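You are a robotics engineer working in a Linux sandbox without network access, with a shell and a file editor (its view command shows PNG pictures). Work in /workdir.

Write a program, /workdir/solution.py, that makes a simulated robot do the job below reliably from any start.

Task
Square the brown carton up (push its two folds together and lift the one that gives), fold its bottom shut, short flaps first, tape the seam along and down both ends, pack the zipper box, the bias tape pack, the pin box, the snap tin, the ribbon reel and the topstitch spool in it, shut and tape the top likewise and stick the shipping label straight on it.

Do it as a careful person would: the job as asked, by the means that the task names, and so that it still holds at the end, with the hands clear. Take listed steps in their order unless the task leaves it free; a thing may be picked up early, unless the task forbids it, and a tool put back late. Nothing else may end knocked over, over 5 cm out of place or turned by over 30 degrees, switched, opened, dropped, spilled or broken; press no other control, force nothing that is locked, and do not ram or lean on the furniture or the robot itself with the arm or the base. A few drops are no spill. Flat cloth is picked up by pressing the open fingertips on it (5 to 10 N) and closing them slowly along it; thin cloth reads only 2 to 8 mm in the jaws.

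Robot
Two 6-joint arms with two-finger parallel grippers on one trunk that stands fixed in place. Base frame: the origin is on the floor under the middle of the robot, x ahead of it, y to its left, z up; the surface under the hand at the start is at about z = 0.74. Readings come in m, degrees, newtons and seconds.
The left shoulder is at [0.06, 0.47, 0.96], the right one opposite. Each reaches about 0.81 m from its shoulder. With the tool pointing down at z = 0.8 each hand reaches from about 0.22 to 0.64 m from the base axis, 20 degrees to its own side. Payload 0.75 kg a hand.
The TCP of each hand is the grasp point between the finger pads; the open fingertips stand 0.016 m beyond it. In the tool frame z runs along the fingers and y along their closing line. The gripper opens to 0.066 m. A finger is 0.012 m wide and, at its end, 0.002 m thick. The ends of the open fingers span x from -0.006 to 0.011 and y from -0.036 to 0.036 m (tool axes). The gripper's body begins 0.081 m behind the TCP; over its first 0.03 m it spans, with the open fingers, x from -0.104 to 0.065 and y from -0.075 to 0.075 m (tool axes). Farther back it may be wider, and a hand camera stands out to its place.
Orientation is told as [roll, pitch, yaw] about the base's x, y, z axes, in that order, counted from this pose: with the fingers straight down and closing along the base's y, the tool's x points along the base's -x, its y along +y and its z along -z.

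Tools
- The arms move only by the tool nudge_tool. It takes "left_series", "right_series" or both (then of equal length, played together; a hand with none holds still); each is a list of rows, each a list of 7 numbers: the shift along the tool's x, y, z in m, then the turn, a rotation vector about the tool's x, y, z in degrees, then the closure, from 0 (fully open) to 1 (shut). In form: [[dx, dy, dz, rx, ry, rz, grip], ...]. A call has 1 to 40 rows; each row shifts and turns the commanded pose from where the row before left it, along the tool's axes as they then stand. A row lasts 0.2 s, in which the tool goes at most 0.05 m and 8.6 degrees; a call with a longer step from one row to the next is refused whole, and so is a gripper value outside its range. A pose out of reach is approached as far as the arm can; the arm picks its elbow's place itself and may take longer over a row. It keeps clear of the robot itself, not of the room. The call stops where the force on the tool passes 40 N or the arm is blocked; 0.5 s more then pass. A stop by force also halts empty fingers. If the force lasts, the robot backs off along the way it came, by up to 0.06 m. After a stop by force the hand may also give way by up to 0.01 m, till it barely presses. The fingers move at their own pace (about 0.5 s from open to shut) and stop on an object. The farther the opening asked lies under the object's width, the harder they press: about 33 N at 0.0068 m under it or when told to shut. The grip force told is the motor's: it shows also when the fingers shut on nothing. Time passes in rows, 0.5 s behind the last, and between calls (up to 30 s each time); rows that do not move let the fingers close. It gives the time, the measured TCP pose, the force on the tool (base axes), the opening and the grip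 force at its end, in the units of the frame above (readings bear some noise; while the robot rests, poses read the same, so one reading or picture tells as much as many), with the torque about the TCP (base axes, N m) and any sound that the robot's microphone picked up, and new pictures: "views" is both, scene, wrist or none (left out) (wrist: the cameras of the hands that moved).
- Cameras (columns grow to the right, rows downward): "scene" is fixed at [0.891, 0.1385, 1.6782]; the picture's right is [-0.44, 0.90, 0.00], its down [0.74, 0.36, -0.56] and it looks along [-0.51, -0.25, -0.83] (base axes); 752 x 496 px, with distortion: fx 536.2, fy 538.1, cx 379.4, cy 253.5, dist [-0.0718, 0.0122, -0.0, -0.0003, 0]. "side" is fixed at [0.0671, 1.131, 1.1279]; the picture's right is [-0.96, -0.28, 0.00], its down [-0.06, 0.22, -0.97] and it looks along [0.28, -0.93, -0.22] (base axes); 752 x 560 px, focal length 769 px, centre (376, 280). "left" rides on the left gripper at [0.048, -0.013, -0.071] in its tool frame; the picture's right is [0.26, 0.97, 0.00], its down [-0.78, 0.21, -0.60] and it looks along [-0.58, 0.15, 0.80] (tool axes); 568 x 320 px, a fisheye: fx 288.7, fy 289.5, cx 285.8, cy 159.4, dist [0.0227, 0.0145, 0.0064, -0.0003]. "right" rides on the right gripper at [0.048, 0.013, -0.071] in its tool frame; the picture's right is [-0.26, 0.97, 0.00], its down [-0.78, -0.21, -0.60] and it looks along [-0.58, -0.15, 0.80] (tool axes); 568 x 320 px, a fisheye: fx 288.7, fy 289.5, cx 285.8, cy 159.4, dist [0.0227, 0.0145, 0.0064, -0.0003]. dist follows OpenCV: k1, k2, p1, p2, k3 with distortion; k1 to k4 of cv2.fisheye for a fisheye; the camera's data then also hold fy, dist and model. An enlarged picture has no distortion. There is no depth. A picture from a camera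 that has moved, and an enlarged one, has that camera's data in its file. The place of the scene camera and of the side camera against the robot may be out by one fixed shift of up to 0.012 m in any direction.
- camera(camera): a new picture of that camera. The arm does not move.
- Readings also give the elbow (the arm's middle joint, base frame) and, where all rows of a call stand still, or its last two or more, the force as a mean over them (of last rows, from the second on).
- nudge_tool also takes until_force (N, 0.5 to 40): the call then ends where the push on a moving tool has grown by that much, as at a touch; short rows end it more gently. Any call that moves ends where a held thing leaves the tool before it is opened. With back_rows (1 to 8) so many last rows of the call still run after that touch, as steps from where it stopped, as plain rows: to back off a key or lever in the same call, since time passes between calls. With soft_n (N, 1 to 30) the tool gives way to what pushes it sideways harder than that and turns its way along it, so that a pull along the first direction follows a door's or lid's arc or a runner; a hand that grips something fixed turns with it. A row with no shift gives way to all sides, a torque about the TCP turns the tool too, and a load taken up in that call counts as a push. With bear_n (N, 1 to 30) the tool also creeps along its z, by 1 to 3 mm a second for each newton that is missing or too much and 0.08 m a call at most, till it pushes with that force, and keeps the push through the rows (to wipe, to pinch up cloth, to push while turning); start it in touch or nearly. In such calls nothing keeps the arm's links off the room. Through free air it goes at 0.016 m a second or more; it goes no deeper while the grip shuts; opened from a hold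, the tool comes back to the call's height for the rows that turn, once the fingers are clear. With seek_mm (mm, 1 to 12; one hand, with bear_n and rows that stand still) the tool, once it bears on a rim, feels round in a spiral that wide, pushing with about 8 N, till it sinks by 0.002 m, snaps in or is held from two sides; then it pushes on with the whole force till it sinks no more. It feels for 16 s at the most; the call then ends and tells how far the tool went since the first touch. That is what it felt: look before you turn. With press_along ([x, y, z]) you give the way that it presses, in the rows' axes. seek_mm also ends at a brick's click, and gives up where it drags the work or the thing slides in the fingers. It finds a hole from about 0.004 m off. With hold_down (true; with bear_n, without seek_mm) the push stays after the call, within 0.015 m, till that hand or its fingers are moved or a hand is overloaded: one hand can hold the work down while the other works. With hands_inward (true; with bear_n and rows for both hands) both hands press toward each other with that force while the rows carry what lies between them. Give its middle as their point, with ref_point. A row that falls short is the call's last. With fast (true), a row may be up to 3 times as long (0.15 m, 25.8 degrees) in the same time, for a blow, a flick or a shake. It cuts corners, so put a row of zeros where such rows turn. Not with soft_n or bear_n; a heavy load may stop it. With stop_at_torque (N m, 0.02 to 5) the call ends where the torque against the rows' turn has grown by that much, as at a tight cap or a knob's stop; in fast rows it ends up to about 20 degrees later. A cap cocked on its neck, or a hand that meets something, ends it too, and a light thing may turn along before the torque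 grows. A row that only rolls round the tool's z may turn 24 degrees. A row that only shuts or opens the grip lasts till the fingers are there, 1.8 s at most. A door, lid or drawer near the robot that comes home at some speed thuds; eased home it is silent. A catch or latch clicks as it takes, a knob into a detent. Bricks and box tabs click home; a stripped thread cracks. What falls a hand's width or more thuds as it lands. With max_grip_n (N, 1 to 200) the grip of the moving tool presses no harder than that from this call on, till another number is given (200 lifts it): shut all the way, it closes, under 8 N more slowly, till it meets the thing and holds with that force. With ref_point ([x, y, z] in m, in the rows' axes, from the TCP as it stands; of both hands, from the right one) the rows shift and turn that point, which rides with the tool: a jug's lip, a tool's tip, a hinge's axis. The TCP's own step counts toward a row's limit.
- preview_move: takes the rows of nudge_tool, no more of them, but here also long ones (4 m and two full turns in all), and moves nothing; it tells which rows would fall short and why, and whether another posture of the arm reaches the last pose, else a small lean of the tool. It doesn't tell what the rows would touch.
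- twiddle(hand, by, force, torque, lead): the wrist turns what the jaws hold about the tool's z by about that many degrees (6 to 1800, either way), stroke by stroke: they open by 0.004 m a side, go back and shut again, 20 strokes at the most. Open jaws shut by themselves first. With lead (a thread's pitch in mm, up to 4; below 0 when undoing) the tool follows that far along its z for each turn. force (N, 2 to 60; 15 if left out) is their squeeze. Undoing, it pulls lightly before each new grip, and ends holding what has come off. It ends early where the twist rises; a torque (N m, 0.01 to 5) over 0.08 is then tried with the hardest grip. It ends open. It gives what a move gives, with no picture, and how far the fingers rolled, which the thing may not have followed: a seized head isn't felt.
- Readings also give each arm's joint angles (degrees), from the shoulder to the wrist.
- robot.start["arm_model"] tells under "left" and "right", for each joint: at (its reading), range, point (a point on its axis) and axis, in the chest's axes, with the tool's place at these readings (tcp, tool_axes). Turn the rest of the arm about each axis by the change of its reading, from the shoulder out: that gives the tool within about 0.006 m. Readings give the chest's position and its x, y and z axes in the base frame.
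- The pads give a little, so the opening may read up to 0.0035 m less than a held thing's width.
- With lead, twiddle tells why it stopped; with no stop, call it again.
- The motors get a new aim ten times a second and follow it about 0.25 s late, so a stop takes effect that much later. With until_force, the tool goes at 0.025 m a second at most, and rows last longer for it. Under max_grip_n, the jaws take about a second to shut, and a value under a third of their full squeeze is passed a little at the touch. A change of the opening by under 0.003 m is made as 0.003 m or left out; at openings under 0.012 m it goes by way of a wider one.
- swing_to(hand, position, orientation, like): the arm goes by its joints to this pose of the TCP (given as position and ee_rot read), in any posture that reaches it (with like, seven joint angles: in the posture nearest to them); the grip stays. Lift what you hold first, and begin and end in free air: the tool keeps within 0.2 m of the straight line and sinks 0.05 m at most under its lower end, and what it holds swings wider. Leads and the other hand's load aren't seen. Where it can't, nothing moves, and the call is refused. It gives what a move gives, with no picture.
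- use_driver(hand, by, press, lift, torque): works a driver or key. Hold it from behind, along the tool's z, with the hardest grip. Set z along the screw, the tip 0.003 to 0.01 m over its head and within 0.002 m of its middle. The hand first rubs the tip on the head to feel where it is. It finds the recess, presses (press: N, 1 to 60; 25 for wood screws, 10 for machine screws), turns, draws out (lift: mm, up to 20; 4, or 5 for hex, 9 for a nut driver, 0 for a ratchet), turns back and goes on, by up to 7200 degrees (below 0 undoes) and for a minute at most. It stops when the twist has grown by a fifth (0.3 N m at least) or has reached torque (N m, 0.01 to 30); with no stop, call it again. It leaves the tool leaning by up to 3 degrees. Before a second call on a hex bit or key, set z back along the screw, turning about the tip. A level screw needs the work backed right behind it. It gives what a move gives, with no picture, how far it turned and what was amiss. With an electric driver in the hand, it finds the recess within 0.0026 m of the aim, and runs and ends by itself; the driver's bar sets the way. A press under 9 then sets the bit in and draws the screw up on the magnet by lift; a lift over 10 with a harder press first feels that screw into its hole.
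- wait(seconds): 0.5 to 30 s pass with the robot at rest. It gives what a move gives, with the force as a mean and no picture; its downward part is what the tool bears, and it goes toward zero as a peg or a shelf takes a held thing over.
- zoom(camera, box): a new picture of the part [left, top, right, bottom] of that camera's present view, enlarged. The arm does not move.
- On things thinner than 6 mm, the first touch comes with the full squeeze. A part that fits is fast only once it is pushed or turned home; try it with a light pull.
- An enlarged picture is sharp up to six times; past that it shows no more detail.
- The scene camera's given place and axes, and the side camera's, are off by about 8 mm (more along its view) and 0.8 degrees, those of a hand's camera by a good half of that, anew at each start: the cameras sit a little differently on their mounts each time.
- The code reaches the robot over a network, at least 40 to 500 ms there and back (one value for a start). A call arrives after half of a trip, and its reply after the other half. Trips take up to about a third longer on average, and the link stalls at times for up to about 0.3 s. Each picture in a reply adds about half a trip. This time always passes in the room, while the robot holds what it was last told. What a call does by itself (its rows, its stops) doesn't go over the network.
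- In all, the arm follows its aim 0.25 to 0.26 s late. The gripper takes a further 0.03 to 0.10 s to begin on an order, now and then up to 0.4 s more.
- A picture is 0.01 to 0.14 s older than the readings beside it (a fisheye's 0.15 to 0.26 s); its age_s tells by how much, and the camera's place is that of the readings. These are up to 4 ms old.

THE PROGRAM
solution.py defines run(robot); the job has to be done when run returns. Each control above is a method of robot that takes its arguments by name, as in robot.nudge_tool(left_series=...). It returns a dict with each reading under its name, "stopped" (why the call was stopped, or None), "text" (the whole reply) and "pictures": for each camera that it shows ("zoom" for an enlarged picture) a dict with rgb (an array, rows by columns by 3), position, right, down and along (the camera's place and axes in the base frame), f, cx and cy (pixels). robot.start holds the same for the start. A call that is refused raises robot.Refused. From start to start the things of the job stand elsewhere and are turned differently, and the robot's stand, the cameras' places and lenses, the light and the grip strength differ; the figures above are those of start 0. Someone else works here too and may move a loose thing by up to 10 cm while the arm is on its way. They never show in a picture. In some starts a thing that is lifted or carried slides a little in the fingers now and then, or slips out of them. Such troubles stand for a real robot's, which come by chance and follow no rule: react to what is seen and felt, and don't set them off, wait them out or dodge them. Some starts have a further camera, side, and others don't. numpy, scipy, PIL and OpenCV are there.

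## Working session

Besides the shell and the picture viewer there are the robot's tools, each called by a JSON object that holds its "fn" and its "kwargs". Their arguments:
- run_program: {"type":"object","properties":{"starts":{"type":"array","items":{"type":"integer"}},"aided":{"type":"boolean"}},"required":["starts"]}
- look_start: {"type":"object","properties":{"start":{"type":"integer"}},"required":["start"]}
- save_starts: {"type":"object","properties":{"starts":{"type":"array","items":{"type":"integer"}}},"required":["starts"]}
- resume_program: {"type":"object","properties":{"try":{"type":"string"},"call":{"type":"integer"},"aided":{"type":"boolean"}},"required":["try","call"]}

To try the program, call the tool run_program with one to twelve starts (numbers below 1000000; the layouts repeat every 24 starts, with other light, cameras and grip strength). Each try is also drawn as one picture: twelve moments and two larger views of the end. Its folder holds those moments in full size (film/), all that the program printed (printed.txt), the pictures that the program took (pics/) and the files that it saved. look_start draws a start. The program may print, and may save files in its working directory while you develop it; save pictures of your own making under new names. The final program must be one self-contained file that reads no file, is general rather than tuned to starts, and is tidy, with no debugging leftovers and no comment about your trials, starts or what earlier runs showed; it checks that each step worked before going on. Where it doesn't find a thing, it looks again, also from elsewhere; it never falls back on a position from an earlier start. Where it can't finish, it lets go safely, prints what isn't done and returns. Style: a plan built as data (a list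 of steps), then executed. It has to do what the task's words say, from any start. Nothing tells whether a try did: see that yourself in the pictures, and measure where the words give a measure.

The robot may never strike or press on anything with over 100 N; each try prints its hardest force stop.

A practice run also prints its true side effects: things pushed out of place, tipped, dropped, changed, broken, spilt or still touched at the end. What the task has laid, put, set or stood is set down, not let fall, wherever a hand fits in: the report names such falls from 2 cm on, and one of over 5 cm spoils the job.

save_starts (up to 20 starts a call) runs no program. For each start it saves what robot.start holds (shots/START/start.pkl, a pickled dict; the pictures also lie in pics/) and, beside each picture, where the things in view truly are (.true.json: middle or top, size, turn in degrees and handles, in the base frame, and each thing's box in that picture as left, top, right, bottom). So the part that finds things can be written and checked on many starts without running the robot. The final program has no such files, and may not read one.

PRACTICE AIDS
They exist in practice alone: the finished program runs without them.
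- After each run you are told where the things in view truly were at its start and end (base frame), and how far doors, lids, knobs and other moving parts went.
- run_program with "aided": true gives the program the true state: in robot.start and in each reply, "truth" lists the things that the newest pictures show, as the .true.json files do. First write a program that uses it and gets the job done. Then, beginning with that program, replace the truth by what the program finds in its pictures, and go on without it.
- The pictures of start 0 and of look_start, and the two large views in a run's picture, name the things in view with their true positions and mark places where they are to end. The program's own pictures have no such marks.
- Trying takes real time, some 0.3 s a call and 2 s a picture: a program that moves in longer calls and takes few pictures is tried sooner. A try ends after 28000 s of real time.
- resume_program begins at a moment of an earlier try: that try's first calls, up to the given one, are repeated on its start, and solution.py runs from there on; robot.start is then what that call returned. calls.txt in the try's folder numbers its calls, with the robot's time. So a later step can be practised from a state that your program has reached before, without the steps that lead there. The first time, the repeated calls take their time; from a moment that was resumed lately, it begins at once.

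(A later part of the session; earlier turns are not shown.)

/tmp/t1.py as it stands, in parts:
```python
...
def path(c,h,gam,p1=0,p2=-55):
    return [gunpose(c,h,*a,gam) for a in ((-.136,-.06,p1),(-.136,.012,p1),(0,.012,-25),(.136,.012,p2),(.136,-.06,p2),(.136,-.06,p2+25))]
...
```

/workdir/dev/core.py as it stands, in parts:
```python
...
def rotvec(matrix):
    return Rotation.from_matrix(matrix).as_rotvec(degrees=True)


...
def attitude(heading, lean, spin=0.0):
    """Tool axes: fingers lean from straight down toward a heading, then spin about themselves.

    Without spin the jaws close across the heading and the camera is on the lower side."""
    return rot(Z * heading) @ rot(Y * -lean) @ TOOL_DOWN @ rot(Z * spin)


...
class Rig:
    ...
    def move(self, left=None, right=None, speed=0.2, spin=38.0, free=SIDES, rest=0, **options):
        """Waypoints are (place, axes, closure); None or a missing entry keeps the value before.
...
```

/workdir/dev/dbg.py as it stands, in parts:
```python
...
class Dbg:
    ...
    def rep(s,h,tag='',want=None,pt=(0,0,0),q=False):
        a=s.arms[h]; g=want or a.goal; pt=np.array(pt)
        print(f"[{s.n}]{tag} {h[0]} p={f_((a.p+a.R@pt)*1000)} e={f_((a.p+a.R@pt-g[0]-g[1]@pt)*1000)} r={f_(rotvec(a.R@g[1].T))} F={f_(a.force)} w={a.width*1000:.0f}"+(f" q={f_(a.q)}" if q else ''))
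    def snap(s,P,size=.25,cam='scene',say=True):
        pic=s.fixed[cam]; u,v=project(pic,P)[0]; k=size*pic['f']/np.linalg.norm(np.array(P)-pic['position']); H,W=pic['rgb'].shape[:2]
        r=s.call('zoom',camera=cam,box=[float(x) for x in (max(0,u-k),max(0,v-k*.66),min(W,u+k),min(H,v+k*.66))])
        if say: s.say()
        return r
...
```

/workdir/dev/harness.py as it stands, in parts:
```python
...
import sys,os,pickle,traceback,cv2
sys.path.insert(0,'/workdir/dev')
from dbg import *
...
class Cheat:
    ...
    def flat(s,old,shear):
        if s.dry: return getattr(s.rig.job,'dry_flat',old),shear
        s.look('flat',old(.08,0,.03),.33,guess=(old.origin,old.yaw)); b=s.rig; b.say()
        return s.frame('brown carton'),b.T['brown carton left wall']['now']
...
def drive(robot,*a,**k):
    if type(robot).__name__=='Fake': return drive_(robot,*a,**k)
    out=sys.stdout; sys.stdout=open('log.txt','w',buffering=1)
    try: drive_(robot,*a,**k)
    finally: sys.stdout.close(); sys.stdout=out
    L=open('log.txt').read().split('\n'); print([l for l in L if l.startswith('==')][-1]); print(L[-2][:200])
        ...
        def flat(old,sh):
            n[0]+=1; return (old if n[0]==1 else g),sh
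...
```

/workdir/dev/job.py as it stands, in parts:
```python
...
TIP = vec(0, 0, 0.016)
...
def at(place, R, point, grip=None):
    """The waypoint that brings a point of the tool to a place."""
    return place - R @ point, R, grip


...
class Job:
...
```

```bash
cd /workdir; for k in 23 4 9 16; do echo "#$k"; sed -n '/line_up/,$p' runs/066_start$k/log.txt | grep -v '^  File\|^    [a-z~^ ]' | sed 's/ tilt 0//; s/gun(.*)//; s/[a-z][bt]=0//g' | cut -c1-130 | head -28; done
```

```text
#23
== line_up [] call 40 t=62
   [44] T carton(477,-55,742 yaw -90.0)     lw=2  rw=2
   [51] T carton(465,-58,742 yaw -86.0)     lw=2  rw=2
   [58] T carton(445,-57,742 yaw -78.0)      lw=2 
   [65] T carton(427,-62,742 yaw -72.0)      lw=2 
== square_up [] call 68 t=118
   [75] T carton(416,-69,742 yaw -69.0)      lw=2 
Traceback (most recent call last):
core.Setback: the left arm does not reach [ 0.262 -0.115  0.773]
#4
== line_up [] call 72 t=132
   [76] T carton(481,-186,742 yaw -95.0)     lw=2  rw=2
   [83] T carton(462,-207,742 yaw -103.0)     lw=2  rw=2
== square_up [] call 83 t=149
   [90] T carton(466,-205,742 yaw -103.0)     lw=2  rw=2
   NOTE 93 left hand out of reach, approached as far as the arm can: row 3 (row 3: the arm would meet the robot's body; short by 0
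[98]ledge l p=323,-162,760 e=0,0,0 r=0,0,0 F=-2,8,1 w=0
[98] r p=368,-470,883 e=-1,0,-1 r=0,0,0 F=1,-1,1 w=66
   [98] T carton(466,-205,742 yaw -103.0)     lw=2  rw=2
   [102] T carton(468,-207,742 yaw -103.0)     lw=2  rw=2
[108]lifted l p=370,-175,775 e=15,-5,30 r=-2,-2,1 F=-7,23,24 w=0
[108] r p=388,-434,849 e=4,-17,-8 r=-2,-1,-1 F=1,-21,-7 w=66
   [108] T carton(475,-193,766 yaw -102.0 tilt 12)     lw=2  rw=2
   STOP 109 stopped in row 4 (left hand): the force on the tool passed its limit at 46 N (the readings are from after the stop); t
[111]far l p=376,-175,785 e=20,-5,40 r=-2,-2,1 F=0,2,1 w=0
[111] r p=394,-419,870 e=0,0,0 r=0,0,0 F=1,1,2 w=66
   [111] T carton(481,-190,773 yaw -101.0 tilt 15)    lb=1 lw=2  rw=2
   STOP 112 stopped in row 7 (left hand): the force on the tool passed its limit at 52 N (the readings are from after the stop); t
== stand_up [] call 113 t=192
   [117] T carton(292,-40,893 yaw -46.0 tilt 70)    lb=1 lw=8  rw=8
Traceback (most recent call last):
core.Setback: the left arm does not reach [ 0.561 -0.559  0.997]
#9
== line_up [] call 85 t=155
   [89] T carton(360,-215,742 yaw -87.0)       lw=2
   STOP 91 stopped in row 4 (right hand): the force on the tool passed its limit at 48 N (the readings are from after the stop); t
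   [96] T carton(359,-213,742 yaw -85.0)       lw=2
   STOP 98 stopped in row 4 (right hand): the force on the tool passed its limit at 52 N (the readings are from after the stop); t
   [103] T carton(342,-211,742 yaw -76.0)       lw=2
   NOTE 104 left hand out of reach, approached as far as the arm can: row 9 (row 9: the arm would meet the robot's body; short by 
   NOTE 105 left hand out of reach, approached as far as the arm can: row 1 (row 1: the arm would meet the robot's body; short by 
   [110] T carton(342,-211,742 yaw -76.0)       lw=2
   NOTE 111 left hand out of reach, approached as far as the arm can: row 9 (row 9: the arm would meet the robot's body; short by 
   NOTE 112 left hand out of reach, approached as far as the arm can: row 1 (row 1: the arm would meet the robot's body; short by 
== square_up [] call 113 t=202
   [120] T carton(343,-211,742 yaw -76.0)       lw=2
Traceback (most recent call last):
core.Setback: the left arm does not reach [ 0.185 -0.236  0.853]
#16
== line_up [] call 48 t=84
   [52] T carton(427,-105,742 yaw -90.0)       lw=2  rw=2
   [59] T carton(425,-106,742 yaw -85.0)       lw=2
   [66] T carton(424,-105,742 yaw -83.0)       lw=2
   [73] T carton(425,-106,742 yaw -82.0)       lw=2
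== square_up [] call 76 t=134
   [83] T carton(424,-105,742 yaw -83.0)       lw=2
   NOTE 85 left hand out of reach, approached as far as the arm can: row 1 (row 1: the arm would meet the robot's body; short by 0
   NOTE 86 left hand out of reach, approached as far as the arm can: row 1 (row 1: the arm would meet the robot's body; short by 0
   NOTE 87 left hand out of reach, approached as far as the arm can: row 1 (row 1: the arm would meet the robot's body; short by 0
[92]ledge l p=277,-110,823 e=0,0,0 r=0,0,0 F=-1,1,-2 w=0
[92] r p=422,-388,882 e=-1,-1,-1 r=0,0,0 F=-1,0,1 w=66
   [92] T carton(424,-105,742 yaw -83.0)       lw=2
   [96] T carton(424,-105,742 yaw -83.0)       lw=2  rw=2
[102]lifted l p=311,-112,815 e=2,-2,-1 r=0,0,0 F=0,4,1 w=0
[102] r p=414,-330,867 e=-2,1,-2 r=0,1,0 F=-1,0,-3 w=66
   [102] T carton(427,-92,742 yaw -85.0)     lw=2  rw=2
[105]far l p=311,-111,814 e=2,-2,-2 r=0,0,0 F=0,2,2 w=0
[105] r p=384,-75,869 e=-1,1,-1 r=0,0,0 F=-2,-3,1 w=66
   [105] T carton(427,-92,742 yaw -85.0)       lw=2 
   NOTE 107 left hand out of reach, approached as far as the arm can: row 1 (row 1: the arm would meet the robot's body; short by 
== stand_up [] call 107 t=183
   [111] T carton(427,-92,742 yaw -85.0)       lw=2  rw=2
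Traceback (most recent call last):
core.Setback: the left arm does not reach [ 0.496 -2.796  0.997]
```

```bash
cd /workdir; grep -h "NOTE" runs/066_start{4,9,16}/log.txt | cut -c1-260 | head -8; ls runs/066_start16/*.pkl | grep '/s'; cat > solution.py <<'E'
import sys,re
sys.path.insert(0,'/workdir/dev')
from harness import *
def probe(j):
    rig=j.rig
    for side,y,name,R in (('right',-.1,'down0',attitude(0,0)),('right',-.1,'down90',attitude(90,0)),('right',-.1,'down150',attitude(150,0)),('right',-.3,'down0',attitude(0,0)),('right',-.1,'h90 l20',attitude(90,20)),('right',-.1,'h150 l20',attitude(150,20)),
                          ('left',-.1,'ledge-10',attitude(-10,45,90)),('left',-.1,'ledge-35',attitude(-35,45,90)),('left',-.1,'ledge-10m',attitude(-10,45,-90)),('left',-.05,'ledge-10 l35',attitude(-10,35,90)),('left',-.1,'h-75 l20',attitude(-75,20)),('right',-.25,'horiz',attitude(0,70))):
        a=rig.arms[side]; z=.84 if name=='horiz' else .742; p0=at(vec(.40,y,z),R,TIP)[0]
        rows=[[*(a.R.T@(p0-a.p)),*rotvec(a.R.T@R),1]]+[[*(R.T@(X*-.01)),0,0,0,1]]*28
        t=rig.robot.preview_move(**{side+'_series':[[float(v) for v in r] for r in rows]})['text']; rig.n+=1
        print(side,y,name,t[:330].replace('\n',' '))
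def drag(j):
    rig=j.rig
    for name,R,g in (('open vert',attitude(0,0),0),('shut vert',attitude(0,0),1),('open lean30',attitude(0,30),0),('open lean30 side',attitude(90,30),0)):
        f,_=j.eyes.flat(j.flat,2); P=lambda d,z:at(f(.085,d-.02,z),R,TIP,g)
        rig.move(right=[P(0,.08),P(0,.025)]); rig.move(right=P(0,.004),speed=.04,free=()); rig.rep('right',name,None,TIP)
        rig.move(right=P(.04,.004),speed=.04,free=()); rig.rep('right','slid',None,TIP); rig.snap(f(0,0,0))
        rig.move(right=P(.04,.08),speed=.06)
Job.probe=probe; Job.drag=drag
def run(robot):
    drive(robot,[('probe',),('drag',)],'066_start16/s48.pkl')
E
```

```text
   NOTE 93 left hand out of reach, approached as far as the arm can: row 3 (row 3: the arm would meet the robot's body; short by 0.007 m and 0.0 degrees)
   NOTE 104 left hand out of reach, approached as far as the arm can: row 9 (row 9: the arm would meet the robot's body; short by 0.01 m and 0.0 degrees)
   NOTE 105 left hand out of reach, approached as far as the arm can: row 1 (row 1: the arm would meet the robot's body; short by 0.011 m and 0.0 degrees)
   NOTE 111 left hand out of reach, approached as far as the arm can: row 9 (row 9: the arm would meet the robot's body; short by 0.01 m and 0.0 degrees)
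   NOTE 112 left hand out of reach, approached as far as the arm can: row 1 (row 1: the arm would meet the robot's body; short by 0.011 m and 0.0 degrees)
   NOTE 85 left hand out of reach, approached as far as the arm can: row 1 (row 1: the arm would meet the robot's body; short by 0.025 m and 0.0 degrees)
   NOTE 86 left hand out of reach, approached as far as the arm can: row 1 (row 1: the arm would meet the robot's body; short by 0.012 m and 1.0 degrees)
   NOTE 87 left hand out of reach, approached as far as the arm can: row 1 (row 1: the arm would meet the robot's body; short by 0.006 m and 1.0 degrees)
runs/066_start16/s107.pkl
runs/066_start16/s11.pkl
runs/066_start16/s48.pkl
runs/066_start16/s76.pkl
```

{"fn": "resume_program", "kwargs": {"try": "066_start16", "call": 48, "aided": true}}

```text
start 16: the program ran to its end; ended at 120 s after 44 calls; force stops 0; side effects: none; picture: runs/067_start16/film.png
truly, at the start (base frame, m): brown carton middle [0.427, -0.105, 0.742], turned -90.0 degrees; zipper box middle [0.305, 0.235, 0.754], turned 124.0 degrees; brown carton inside top [0.382, -0.105, 0.828], turned -90.0 degrees; bias tape pack middle [0.389, 0.175, 0.751], turned -91.0 degrees; pin box middle [0.49, 0.212, 0.752], turned -66.0 degrees; snap tin middle [0.406, 0.286, 0.755], turned 78.0 degrees; ribbon reel middle [0.502, 0.046, 0.754], turned 25.0 degrees; topstitch spool middle [0.629, 0.062, 0.768], turned 169.0 degrees; shipping label middle [0.622, 0.16, 0.815], turned -90.0 degrees; brown carton left bottom flap middle [0.337, -0.07, 0.749], turned to 0.0 degrees (shut 90.0, open 0.0); brown carton front bottom flap middle [0.333, -0.105, 0.742], turned to 0.0 degrees (shut 90.0, open 0.0); brown carton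 left wall middle [0.427, -0.07, 0.749], turned to 2.0 degrees (shut 90.0, open 0.0); brown carton back bottom flap middle [0.333, -0.275, 0.752], turned to 0.0 degrees (shut 90.0, open 0.0); brown carton back wall middle [0.427, -0.275, 0.752], turned to 178.0 degrees (shut 90.0, open 0.0); brown carton left top flap middle [0.517, -0.07, 0.749], turned to 0.0 degrees (shut 90.0, open 0.0); brown carton front top flap middle [0.521, -0.105, 0.742], turned to 0.0 degrees (shut 90.0, open 0.0)
truly, at the end (base frame, m): brown carton middle [0.603, -0.088, 0.742], turned -88.0 degrees; zipper box middle [0.305, 0.235, 0.754], turned 124.0 degrees; brown carton inside top [0.559, -0.089, 0.828], turned -88.0 degrees; bias tape pack middle [0.357, 0.532, 0.751], turned 1.0 degrees; pin box middle [0.49, 0.212, 0.752], turned -66.0 degrees; snap tin middle [0.406, 0.286, 0.755], turned 78.0 degrees; ribbon reel middle [0.365, 0.617, 0.754], turned 72.0 degrees; topstitch spool middle [0.343, 0.693, 0.768], turned -100.0 degrees; shipping label middle [0.622, 0.16, 0.815], turned -90.0 degrees; brown carton back wall middle [0.608, -0.258, 0.752], turned to 178.0 degrees (shut 90.0, open 0.0); brown carton back bottom flap middle [0.515, -0.261, 0.751], turned to 0.4 degrees (shut 90.0, open 0.0); brown carton front bottom flap middle [0.509, -0.091, 0.742], turned to 0.0 degrees (shut 90.0, open 0.0); brown carton back top flap middle [0.702, -0.255, 0.753], turned to -1.2 degrees (shut 90.0, open 0.0); brown carton left wall middle [0.602, -0.053, 0.749], turned to 2.0 degrees (shut 90.0, open 0.0); brown carton left bottom flap middle [0.512, -0.056, 0.749], turned to 0.0 degrees (shut 90.0, open 0.0); brown carton front top flap middle [0.697, -0.085, 0.742], turned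 to 0.0 degrees (shut 90.0, open 0.0)
truly, parts that move: brown carton left bottom flap turns from 90 (shut) to 0 (open) degrees: 0 at the start, 0 to 0 on the way, 0 at the end; brown carton front bottom flap turns from 90 (shut) to 0 (open) degrees: 0 at the start, 0 to 0 on the way, 0 at the end; brown carton left wall turns from 90 (shut) to 0 (open) degrees: 2 at the start, 2 to 2 on the way, 2 at the end; brown carton back bottom flap turns from 90 (shut) to 0 (open) degrees: 0 at the start, 0 to 0.4 on the way, 0.4 at the end; brown carton back wall turns from 90 (shut) to 0 (open) degrees: 178 at the start, 178 to 178 on the way, 178 at the end; brown carton left top flap turns from 90 (shut) to 0 (open) degrees: 0 at the start, 0 to 0 on the way, 0 at the end; brown carton front top flap turns from 90 (shut) to 0 (open) degrees: 0 at the start, 0 to 0 on the way, 0 at the end; brown carton back top flap turns from 90 (shut) to 0 (open) degrees: 0 at the start, -1.2 to 0 on the way, -1.2 at the end
== end call 92
== end call 92
```

```bash
cd /workdir; cat runs/067*/log.txt | sed 's/ tilt 0//; s/gun(.*)//; s/[a-z][bt]=0//g' | cut -c1-300
```

```text
== probe [] call 48 t=84
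right -0.1 down0 right hand would fall short: row 19, 20, 21, 22, 23, 24, 25, 26, 27, 28, 29 (row 19: the arm would meet the robot's body; short by 0.009 m and 0.0 degrees; no clear posture reaches the last pose from here)
right -0.1 down90 right hand would fall short: row 17, 18, 19, 20, 21, 22, 23, 24, 25, 26, 27, 28, 29 (row 17: the arm would meet the robot's body; short by 0.006 m and 0.0 degrees; no clear posture reaches the last pose from here)
right -0.1 down150 right hand would fall short: row 19, 20, 21, 22, 23, 24, 25, 26, 27, 28, 29 (row 19: the arm would meet the robot's body; short by 0.005 m and 0.0 degrees; no clear posture reaches the last pose from here)
right -0.3 down0 right hand would fall short: row 19, 20, 21, 22, 23, 24, 25, 26, 27, 28, 29 (row 19: the arm would meet the robot's body; short by 0.011 m and 0.0 degrees; no clear posture reaches the last pose from here)
right -0.1 h90 l20 right hand would fall short: row 17, 18, 19, 20, 21, 22, 23, 24, 25, 26, 27, 28, 29 (row 17: the arm would meet the robot's body; short by 0.007 m and 0.0 degrees; no clear posture reaches the last pose from here)
right -0.1 h150 l20 right hand would fall short: row 22, 23, 24, 25, 26, 27, 28, 29 (row 22: the arm would meet the robot's body; short by 0.013 m and 0.0 degrees; no clear posture reaches the last pose from here)
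left -0.1 ledge-10 left hand would fall short: row 11, 12, 13, 14, 15, 16, 17, 18, 19, 20, 21, 22, 23, 24, 25, 26, 27, 28, 29 (row 11: the arm would meet the robot's body; short by 0.011 m and 0.0 degrees; no clear posture reaches the last pose from here)
left -0.1 ledge-35 left hand would fall short: row 10, 11, 12, 13, 14, 15, 16, 17, 18, 19, 20, 21, 22, 23, 24, 25, 26, 27, 28, 29 (row 10: the arm would meet the robot's body; short by 0.013 m and 0.0 degrees; no clear posture reaches the last pose from here)
left -0.1 ledge-10m left hand would fall short: row 1, 2, 3, 4, 5, 6, 7, 8, 9, 10, 11, 12, 13, 14, 15, 16, 17, 18, 19, 20, 21, 22, 23, 24, 25, 26, 27, 28, 29 (row 1: joint 6 at its end (1 is at the shoulder); short by 0.223 m and 18.0 degrees; no clear posture reaches the last pose from here)
left -0.05 ledge-10 l35 left hand would fall short: row 12, 13, 14, 15, 16, 17, 18, 19, 20, 21, 22, 23, 24, 25, 26, 27, 28, 29 (row 12: the arm would meet the robot's body; short by 0.007 m and 0.0 degrees; no clear posture reaches the last pose from here)
left -0.1 h-75 l20 left hand would fall short: row 16, 17, 18, 19, 20, 21, 22, 23, 24, 25, 26, 27, 28, 29 (row 16: the arm would meet the robot's body; short by 0.005 m and 0.0 degrees; no clear posture reaches the last pose from here)
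right -0.25 horiz right hand would fall short: row 13, 14, 15, 16, 17, 18, 19, 20, 21, 22, 23, 24, 25, 26, 27, 28, 29 (row 13: the arm would meet the robot's body; short by 0.011 m and 0.0 degrees; no clear posture reaches the last pose from here)
== drag [] call 60 t=84
   [63] T carton(427,-105,742 yaw -90.0)      
[65]open vert r p=407,-188,754 e=0,2,10 r=0,0,0 F=-7,-2,27 w=66
[66]slid r p=448,-187,755 e=1,3,11 r=1,-1,0 F=-9,-3,16 w=66
   [67] T carton(468,-104,742 yaw -90.0)       lw=2
   [71] T carton(468,-105,742 yaw -90.0)       lw=2
[73]shut vert r p=449,-189,754 e=1,1,10 r=1,0,0 F=-8,-4,17 w=0
[74]slid r p=489,-184,754 e=1,6,10 r=1,0,0 F=-9,-3,13 w=0
   [75] T carton(511,-99,742 yaw -90.0)       lw=2
   [79] T carton(511,-101,742 yaw -90.0)       lw=2
[81]open lean30 r p=500,-180,757 e=9,6,13 r=0,-2,1 F=-9,-5,20 w=66
[82]slid r p=538,-178,757 e=7,8,13 r=1,-2,1 F=-8,-3,13 w=66
   [83] T carton(558,-93,742 yaw -89.0)       lw=2
   [87] T carton(557,-96,742 yaw -89.0)       lw=2
[89]open lean30 side r p=544,-177,762 e=6,5,18 r=1,-1,-1 F=-9,-4,18 w=66
[90]slid r p=581,-171,761 e=2,10,17 r=1,0,-1 F=-11,-2,14 w=66
   [91] T carton(603,-83,742 yaw -88.0)   bt=-1    lw=2
== end call 92
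```

```bash
cd /workdir; ls; ls dev; wc -l dev/*.py; cat dev/core.py
```

```text
dev
pics
runs
shots
solution.py
start0
__pycache__
core.py
dbg.py
dry.py
dryall.sh
ed.py
geom.py
harness.py
job.py
job_v1.py
lib.py
mont.py
servo_fit.py
st
viz.py
x_crease.py
x_flip.py
x_gun.py
x_gunback.py
x_long.py
x_pack.py
x_short.py
x_tape.py
x_tipup.py
x_yaw.py
   244 dev/core.py
    60 dev/dbg.py
    69 dev/dry.py
     9 dev/ed.py
    29 dev/geom.py
   113 dev/harness.py
   643 dev/job.py
   295 dev/job_v1.py
   109 dev/lib.py
    12 dev/mont.py
    25 dev/servo_fit.py
    43 dev/viz.py
    19 dev/x_crease.py
    45 dev/x_flip.py
    56 dev/x_gun.py
    55 dev/x_gunback.py
    35 dev/x_long.py
    58 dev/x_pack.py
    23 dev/x_short.py
    27 dev/x_tape.py
    27 dev/x_tipup.py
    33 dev/x_yaw.py
  2029 total
import numpy as np
from scipy.spatial.transform import Rotation

# ---------------------------------------------------------------- geometry

X, Y, Z = np.eye(3)
TOOL_DOWN = np.diag([-1.0, 1.0, -1.0])


def vec(*values):
    return np.array(values, float)


def unit(v):
    return np.asarray(v, float) / np.linalg.norm(v)


def rot(vector):
    """Rotation matrix of a rotation vector in degrees."""
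    return Rotation.from_rotvec(np.array(vector, float), degrees=True).as_matrix()


def rotvec(matrix):
    return Rotation.from_matrix(matrix).as_rotvec(degrees=True)


def sind(angle):
    return np.sin(np.radians(angle))


def cosd(angle):
    return np.cos(np.radians(angle))


def wrap(angle, period=360.0):
    return (angle + period / 2) % period - period / 2


def attitude(heading, lean, spin=0.0):
    """Tool axes: fingers lean from straight down toward a heading, then spin about themselves.

    Without spin the jaws close across the heading and the camera is on the lower side."""
    return rot(Z * heading) @ rot(Y * -lean) @ TOOL_DOWN @ rot(Z * spin)


# ---------------------------------------------------------------- arms

SIDES = ('left', 'right')
UPPER_ARM, FOREARM, HAND = vec(0.0595, 0, 0.3), 0.3, 0.2
JOINT_MIN, JOINT_MAX = vec(-170, -104, 6, -174, -104, -174), vec(170, 69, 176, 174, 125, 174)
WRIST_REACH = 0.593
ROW_SHIFT, ROW_TURN, CALL_ROWS = 0.0495, 8.5, 40
OPENING = 0.066
COMPLIANCE = vec(0, 0.52, 1.25, 2.0, 2.0, 3.0)


class Setback(Exception):
    """A step did not come out as it should."""


def other_wrist(q):
    return q * vec(1, 1, 1, 1, -1, 1) + vec(0, 0, 0, 180, 0, 180)


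class Arm:
    """Kinematics of one arm, and a model of how its soft joints trail their command."""

    def __init__(self, side):
        self.side = side
        self.sign = 1.0 if side == 'right' else -1.0
        self.shoulder = vec(0.06, -0.47 * self.sign, 0.96)
        self.way = np.zeros(6)
        self.grip = 0.0
        self.weight, self.weight_at = 0.0, np.zeros(3)

    def read(self, reply):
        self.p = np.array(reply[self.side + '_position'])
        self.R = Rotation.from_euler('xyz', reply[self.side + '_ee_rot'], degrees=True).as_matrix() @ TOOL_DOWN
        self.q = np.delete(np.array(reply[self.side + '_joint angles'], float), 2)
        self.width = reply[self.side + '_width']
        self.force = np.array(reply[self.side + '_wrist_force'])

    def chain(self, q):
        """Tool pose, joint axes and points on them."""
        waist = rot(Z * self.sign * q[0])
        upper = waist @ rot(Y * q[1])
        elbow = self.shoulder + upper @ UPPER_ARM
        fore = upper @ rot(Y * q[2]) @ rot(Z * self.sign * q[3])
        wrist = elbow + FOREARM * fore[:, 2]
        R = fore @ rot(Y * q[4]) @ rot(Z * self.sign * q[5])
        axes = np.array([self.sign * Z, waist[:, 1], waist[:, 1], self.sign * fore[:, 2], fore[:, 1],
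                         self.sign * R[:, 2]])
        points = np.array([self.shoulder, self.shoulder, elbow, wrist, wrist, wrist])
        return wrist + HAND * R[:, 2], R, axes, points

    def joints(self, p, R, near=None):
        """Joint angles for a pose, in the wrist posture nearest to `near`; None if it is too far off."""
        w = p - HAND * R[:, 2] - self.shoulder
        a, b, d = np.linalg.norm(UPPER_ARM), FOREARM, np.linalg.norm(w)
        if d > a + b - 0.001:
            return None
        bend = np.arccos(np.clip((d * d - a * a - b * b) / (2 * a * b), -1, 1))
        rise = np.arctan2(np.hypot(w[0], w[1]), w[2]) - np.arctan2(b * np.sin(bend), a + b * np.cos(bend))
        waist, crook = np.arctan2(w[1], w[0]), np.arctan2(UPPER_ARM[0], UPPER_ARM[2])
        M = (rot(Z * np.degrees(waist)) @ rot(Y * np.degrees(rise + bend))).T @ R
        q = np.degrees([self.sign * waist, rise - crook, bend + crook, self.sign * np.arctan2(M[1, 2], M[0, 2]),
                        np.arccos(np.clip(M[2, 2], -1, 1)), self.sign * np.arctan2(M[2, 1], -M[2, 0])])
        if near is None:
            return q
        options = [q, other_wrist(q)]
        return min((near + wrap(option - near) for option in options), key=lambda o: np.abs(o - near).sum())

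    def slack(self, p, R):
        """How much farther out the wrist could be at this pose."""
        return WRIST_REACH - np.linalg.norm(p - HAND * R[:, 2] - self.shoulder)

    def reaches(self, p, R):
        q = self.joints(p, R)
        return self.slack(p, R) > 0.004 and (q > JOINT_MIN).all() and (q < JOINT_MAX - 1).all()

    def lag(self, q, way):
        """How far each joint rests from its command after turning the given way: sag less friction."""
        p, R, axes, points = self.chain(q)
        lever = -np.cross(axes, p - 0.11 * R[:, 2] - points)[:, 2]
        burden = -np.cross(axes, p + R @ self.weight_at - points)[:, 2] * self.weight
        friction = vec(0.22, 0.33 + 1.7 * abs(lever[1]), 0.5, 0.18, 0.28, 0.22)
        return vec(0, 2.4, 1.3, 5.0, 3.0, 0) * lever + COMPLIANCE * burden - way * friction

    def rebase(self):
        """In free air the command follows from the readings."""
        self.goal = (self.p, self.R)
        self.goal_q = self.joints(self.p, self.R, self.q)
        if self.goal_q is None:
            self.goal_q = self.q
        self.aim = self.chain(self.goal_q - self.lag(self.goal_q, self.way))[:2]

    def solve(self, p, R, near=None):
        """Joint angles for a pose; one just out of reach is drawn toward the shoulder."""
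        inward = unit(self.shoulder - p + HAND * R[:, 2])
        for self.short in np.arange(0, 0.03, 0.002):
            q = self.joints(p + inward * self.short, R, near)
            if q is not None and q[1] < JOINT_MAX[1] and (near is None or ((q > JOINT_MIN) & (q < JOINT_MAX)).all()):
                return q
        raise Setback(f'the {self.side} arm does not reach {np.round(p, 3)}')

    def command(self, p, R):
        """The pose to ask for, so that the arm comes to the one given."""
        q = self.solve(p, R, self.goal_q)
        self.way = np.clip(self.way + (q - self.goal_q) / 0.15, -1, 1)
        self.goal, self.goal_q = (p, R), q
        return self.chain(q - self.lag(q, self.way))[:2]


def between(a, b, share):
    return a[0] + (b[0] - a[0]) * share, a[1] @ rot(rotvec(a[1].T @ b[1]) * share)


def row_count(a, b, shift, turn):
    return max(1, int(np.ceil(max(np.linalg.norm(b[0] - a[0]) / shift,
                                  np.linalg.norm(rotvec(a[1].T @ b[1])) / turn) - 1e-6)))


class Rig:
    """Moves both hands through waypoints given in the base frame."""

    def __init__(self, robot):
        self.robot = robot
        self.arms = {side: Arm(side) for side in SIDES}
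        self.left, self.right = self.arms['left'], self.arms['right']
        self.note(robot.start)
        for arm in self.arms.values():
            arm.rebase()

    def note(self, reply):
        self.reply = reply
        for arm in self.arms.values():
            arm.read(reply)

    def call(self, name, **arguments):
        return getattr(self.robot, name)(**arguments)

    def move(self, left=None, right=None, speed=0.2, spin=38.0, free=SIDES, rest=0, **options):
        """Waypoints are (place, axes, closure); None or a missing entry keeps the value before.

        `free` names the hands that end in free air. Returns why the move was stopped, or None."""
        paths = {side: path if isinstance(path, list) else [path]
                 for side, path in zip(SIDES, (left, right)) if path is not None}
        rows = {side: [] for side in paths}
        for index in range(max(map(len, paths.values()))):
            starts, ends = {}, {}
            for side, path in paths.items():
                arm = self.arms[side]
                p, R, grip = (*path[min(index, len(path) - 1)], None, None)[:3]
                starts[side] = arm.goal
                ends[side] = (arm.goal[0] if p is None else p, arm.goal[1] if R is None else R)
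                arm.grip = arm.grip if grip is None else float(grip)
            count = max(row_count(starts[side], ends[side], speed * 0.2, spin * 0.2) for side in paths)
            for step in range(1, count + 1):
                self.add_rows(rows, {side: self.arms[side].command(*between(starts[side], ends[side], step / count))
                                     for side in paths})
        for _ in range(rest):
            self.add_rows(rows, {side: self.arms[side].aim for side in paths})
        for first in range(0, len(rows[next(iter(paths))]), CALL_ROWS):
            series = {side + '_series': rows[side][first:first + CALL_ROWS] for side in paths}
            self.note(self.call('nudge_tool', views='none', **series, **options))
            if self.reply['stopped']:
                break
        for side in paths:
            arm = self.arms[side]
            if self.reply['stopped'] or side in free:
                arm.rebase()
            if self.reply['stopped']:
                arm.aim = (arm.p, arm.R)
        return self.reply['stopped']

    def swing(self, flipped=(), **poses):
        """Takes hands through free air by their joints; `flipped` names those that end with the wrist bent back."""
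        ends = {side: self.arms[side].solve(*pose[:2]) for side, pose in poses.items()}
        ends = {side: wrap(other_wrist(q)) if side in flipped or abs(q[3]) > 135 else q
                for side, q in ends.items()}
        count = int(max(np.abs(q - self.arms[side].goal_q).max() for side, q in ends.items()) / 4) + 1
        paths = {side: [(*self.arms[side].chain(between_joints)[:2], (*poses[side], None)[2])
                        for between_joints in np.linspace(self.arms[side].goal_q, q, count + 1)[1:]]
                 for side, q in ends.items()}
        return self.move(**paths, speed=0.24, spin=42)

    def add_rows(self, rows, aims):
        starts = {side: self.arms[side].aim for side in aims}
        count = max(row_count(starts[side], aims[side], ROW_SHIFT, ROW_TURN) for side in aims)
        for side, aim in aims.items():
            arm = self.arms[side]
            for step in range(1, count + 1):
                (p, R), arm.aim = arm.aim, between(starts[side], aim, step / count)
                rows[side].append([*map(float, R.T @ (arm.aim[0] - p)), *map(float, rotvec(R.T @ arm.aim[1])),
                                   arm.grip])

    def settle(self, within=0.002, tries=3, **poses):
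        """Corrects hands in free air until they read close to their poses."""
        for _ in range(tries):
            poses = {side: pose for side, pose in poses.items()
                     if np.linalg.norm(self.arms[side].p - pose[0]) > within}
            if not poses:
                return
            self.move(**poses, rest=1)
```

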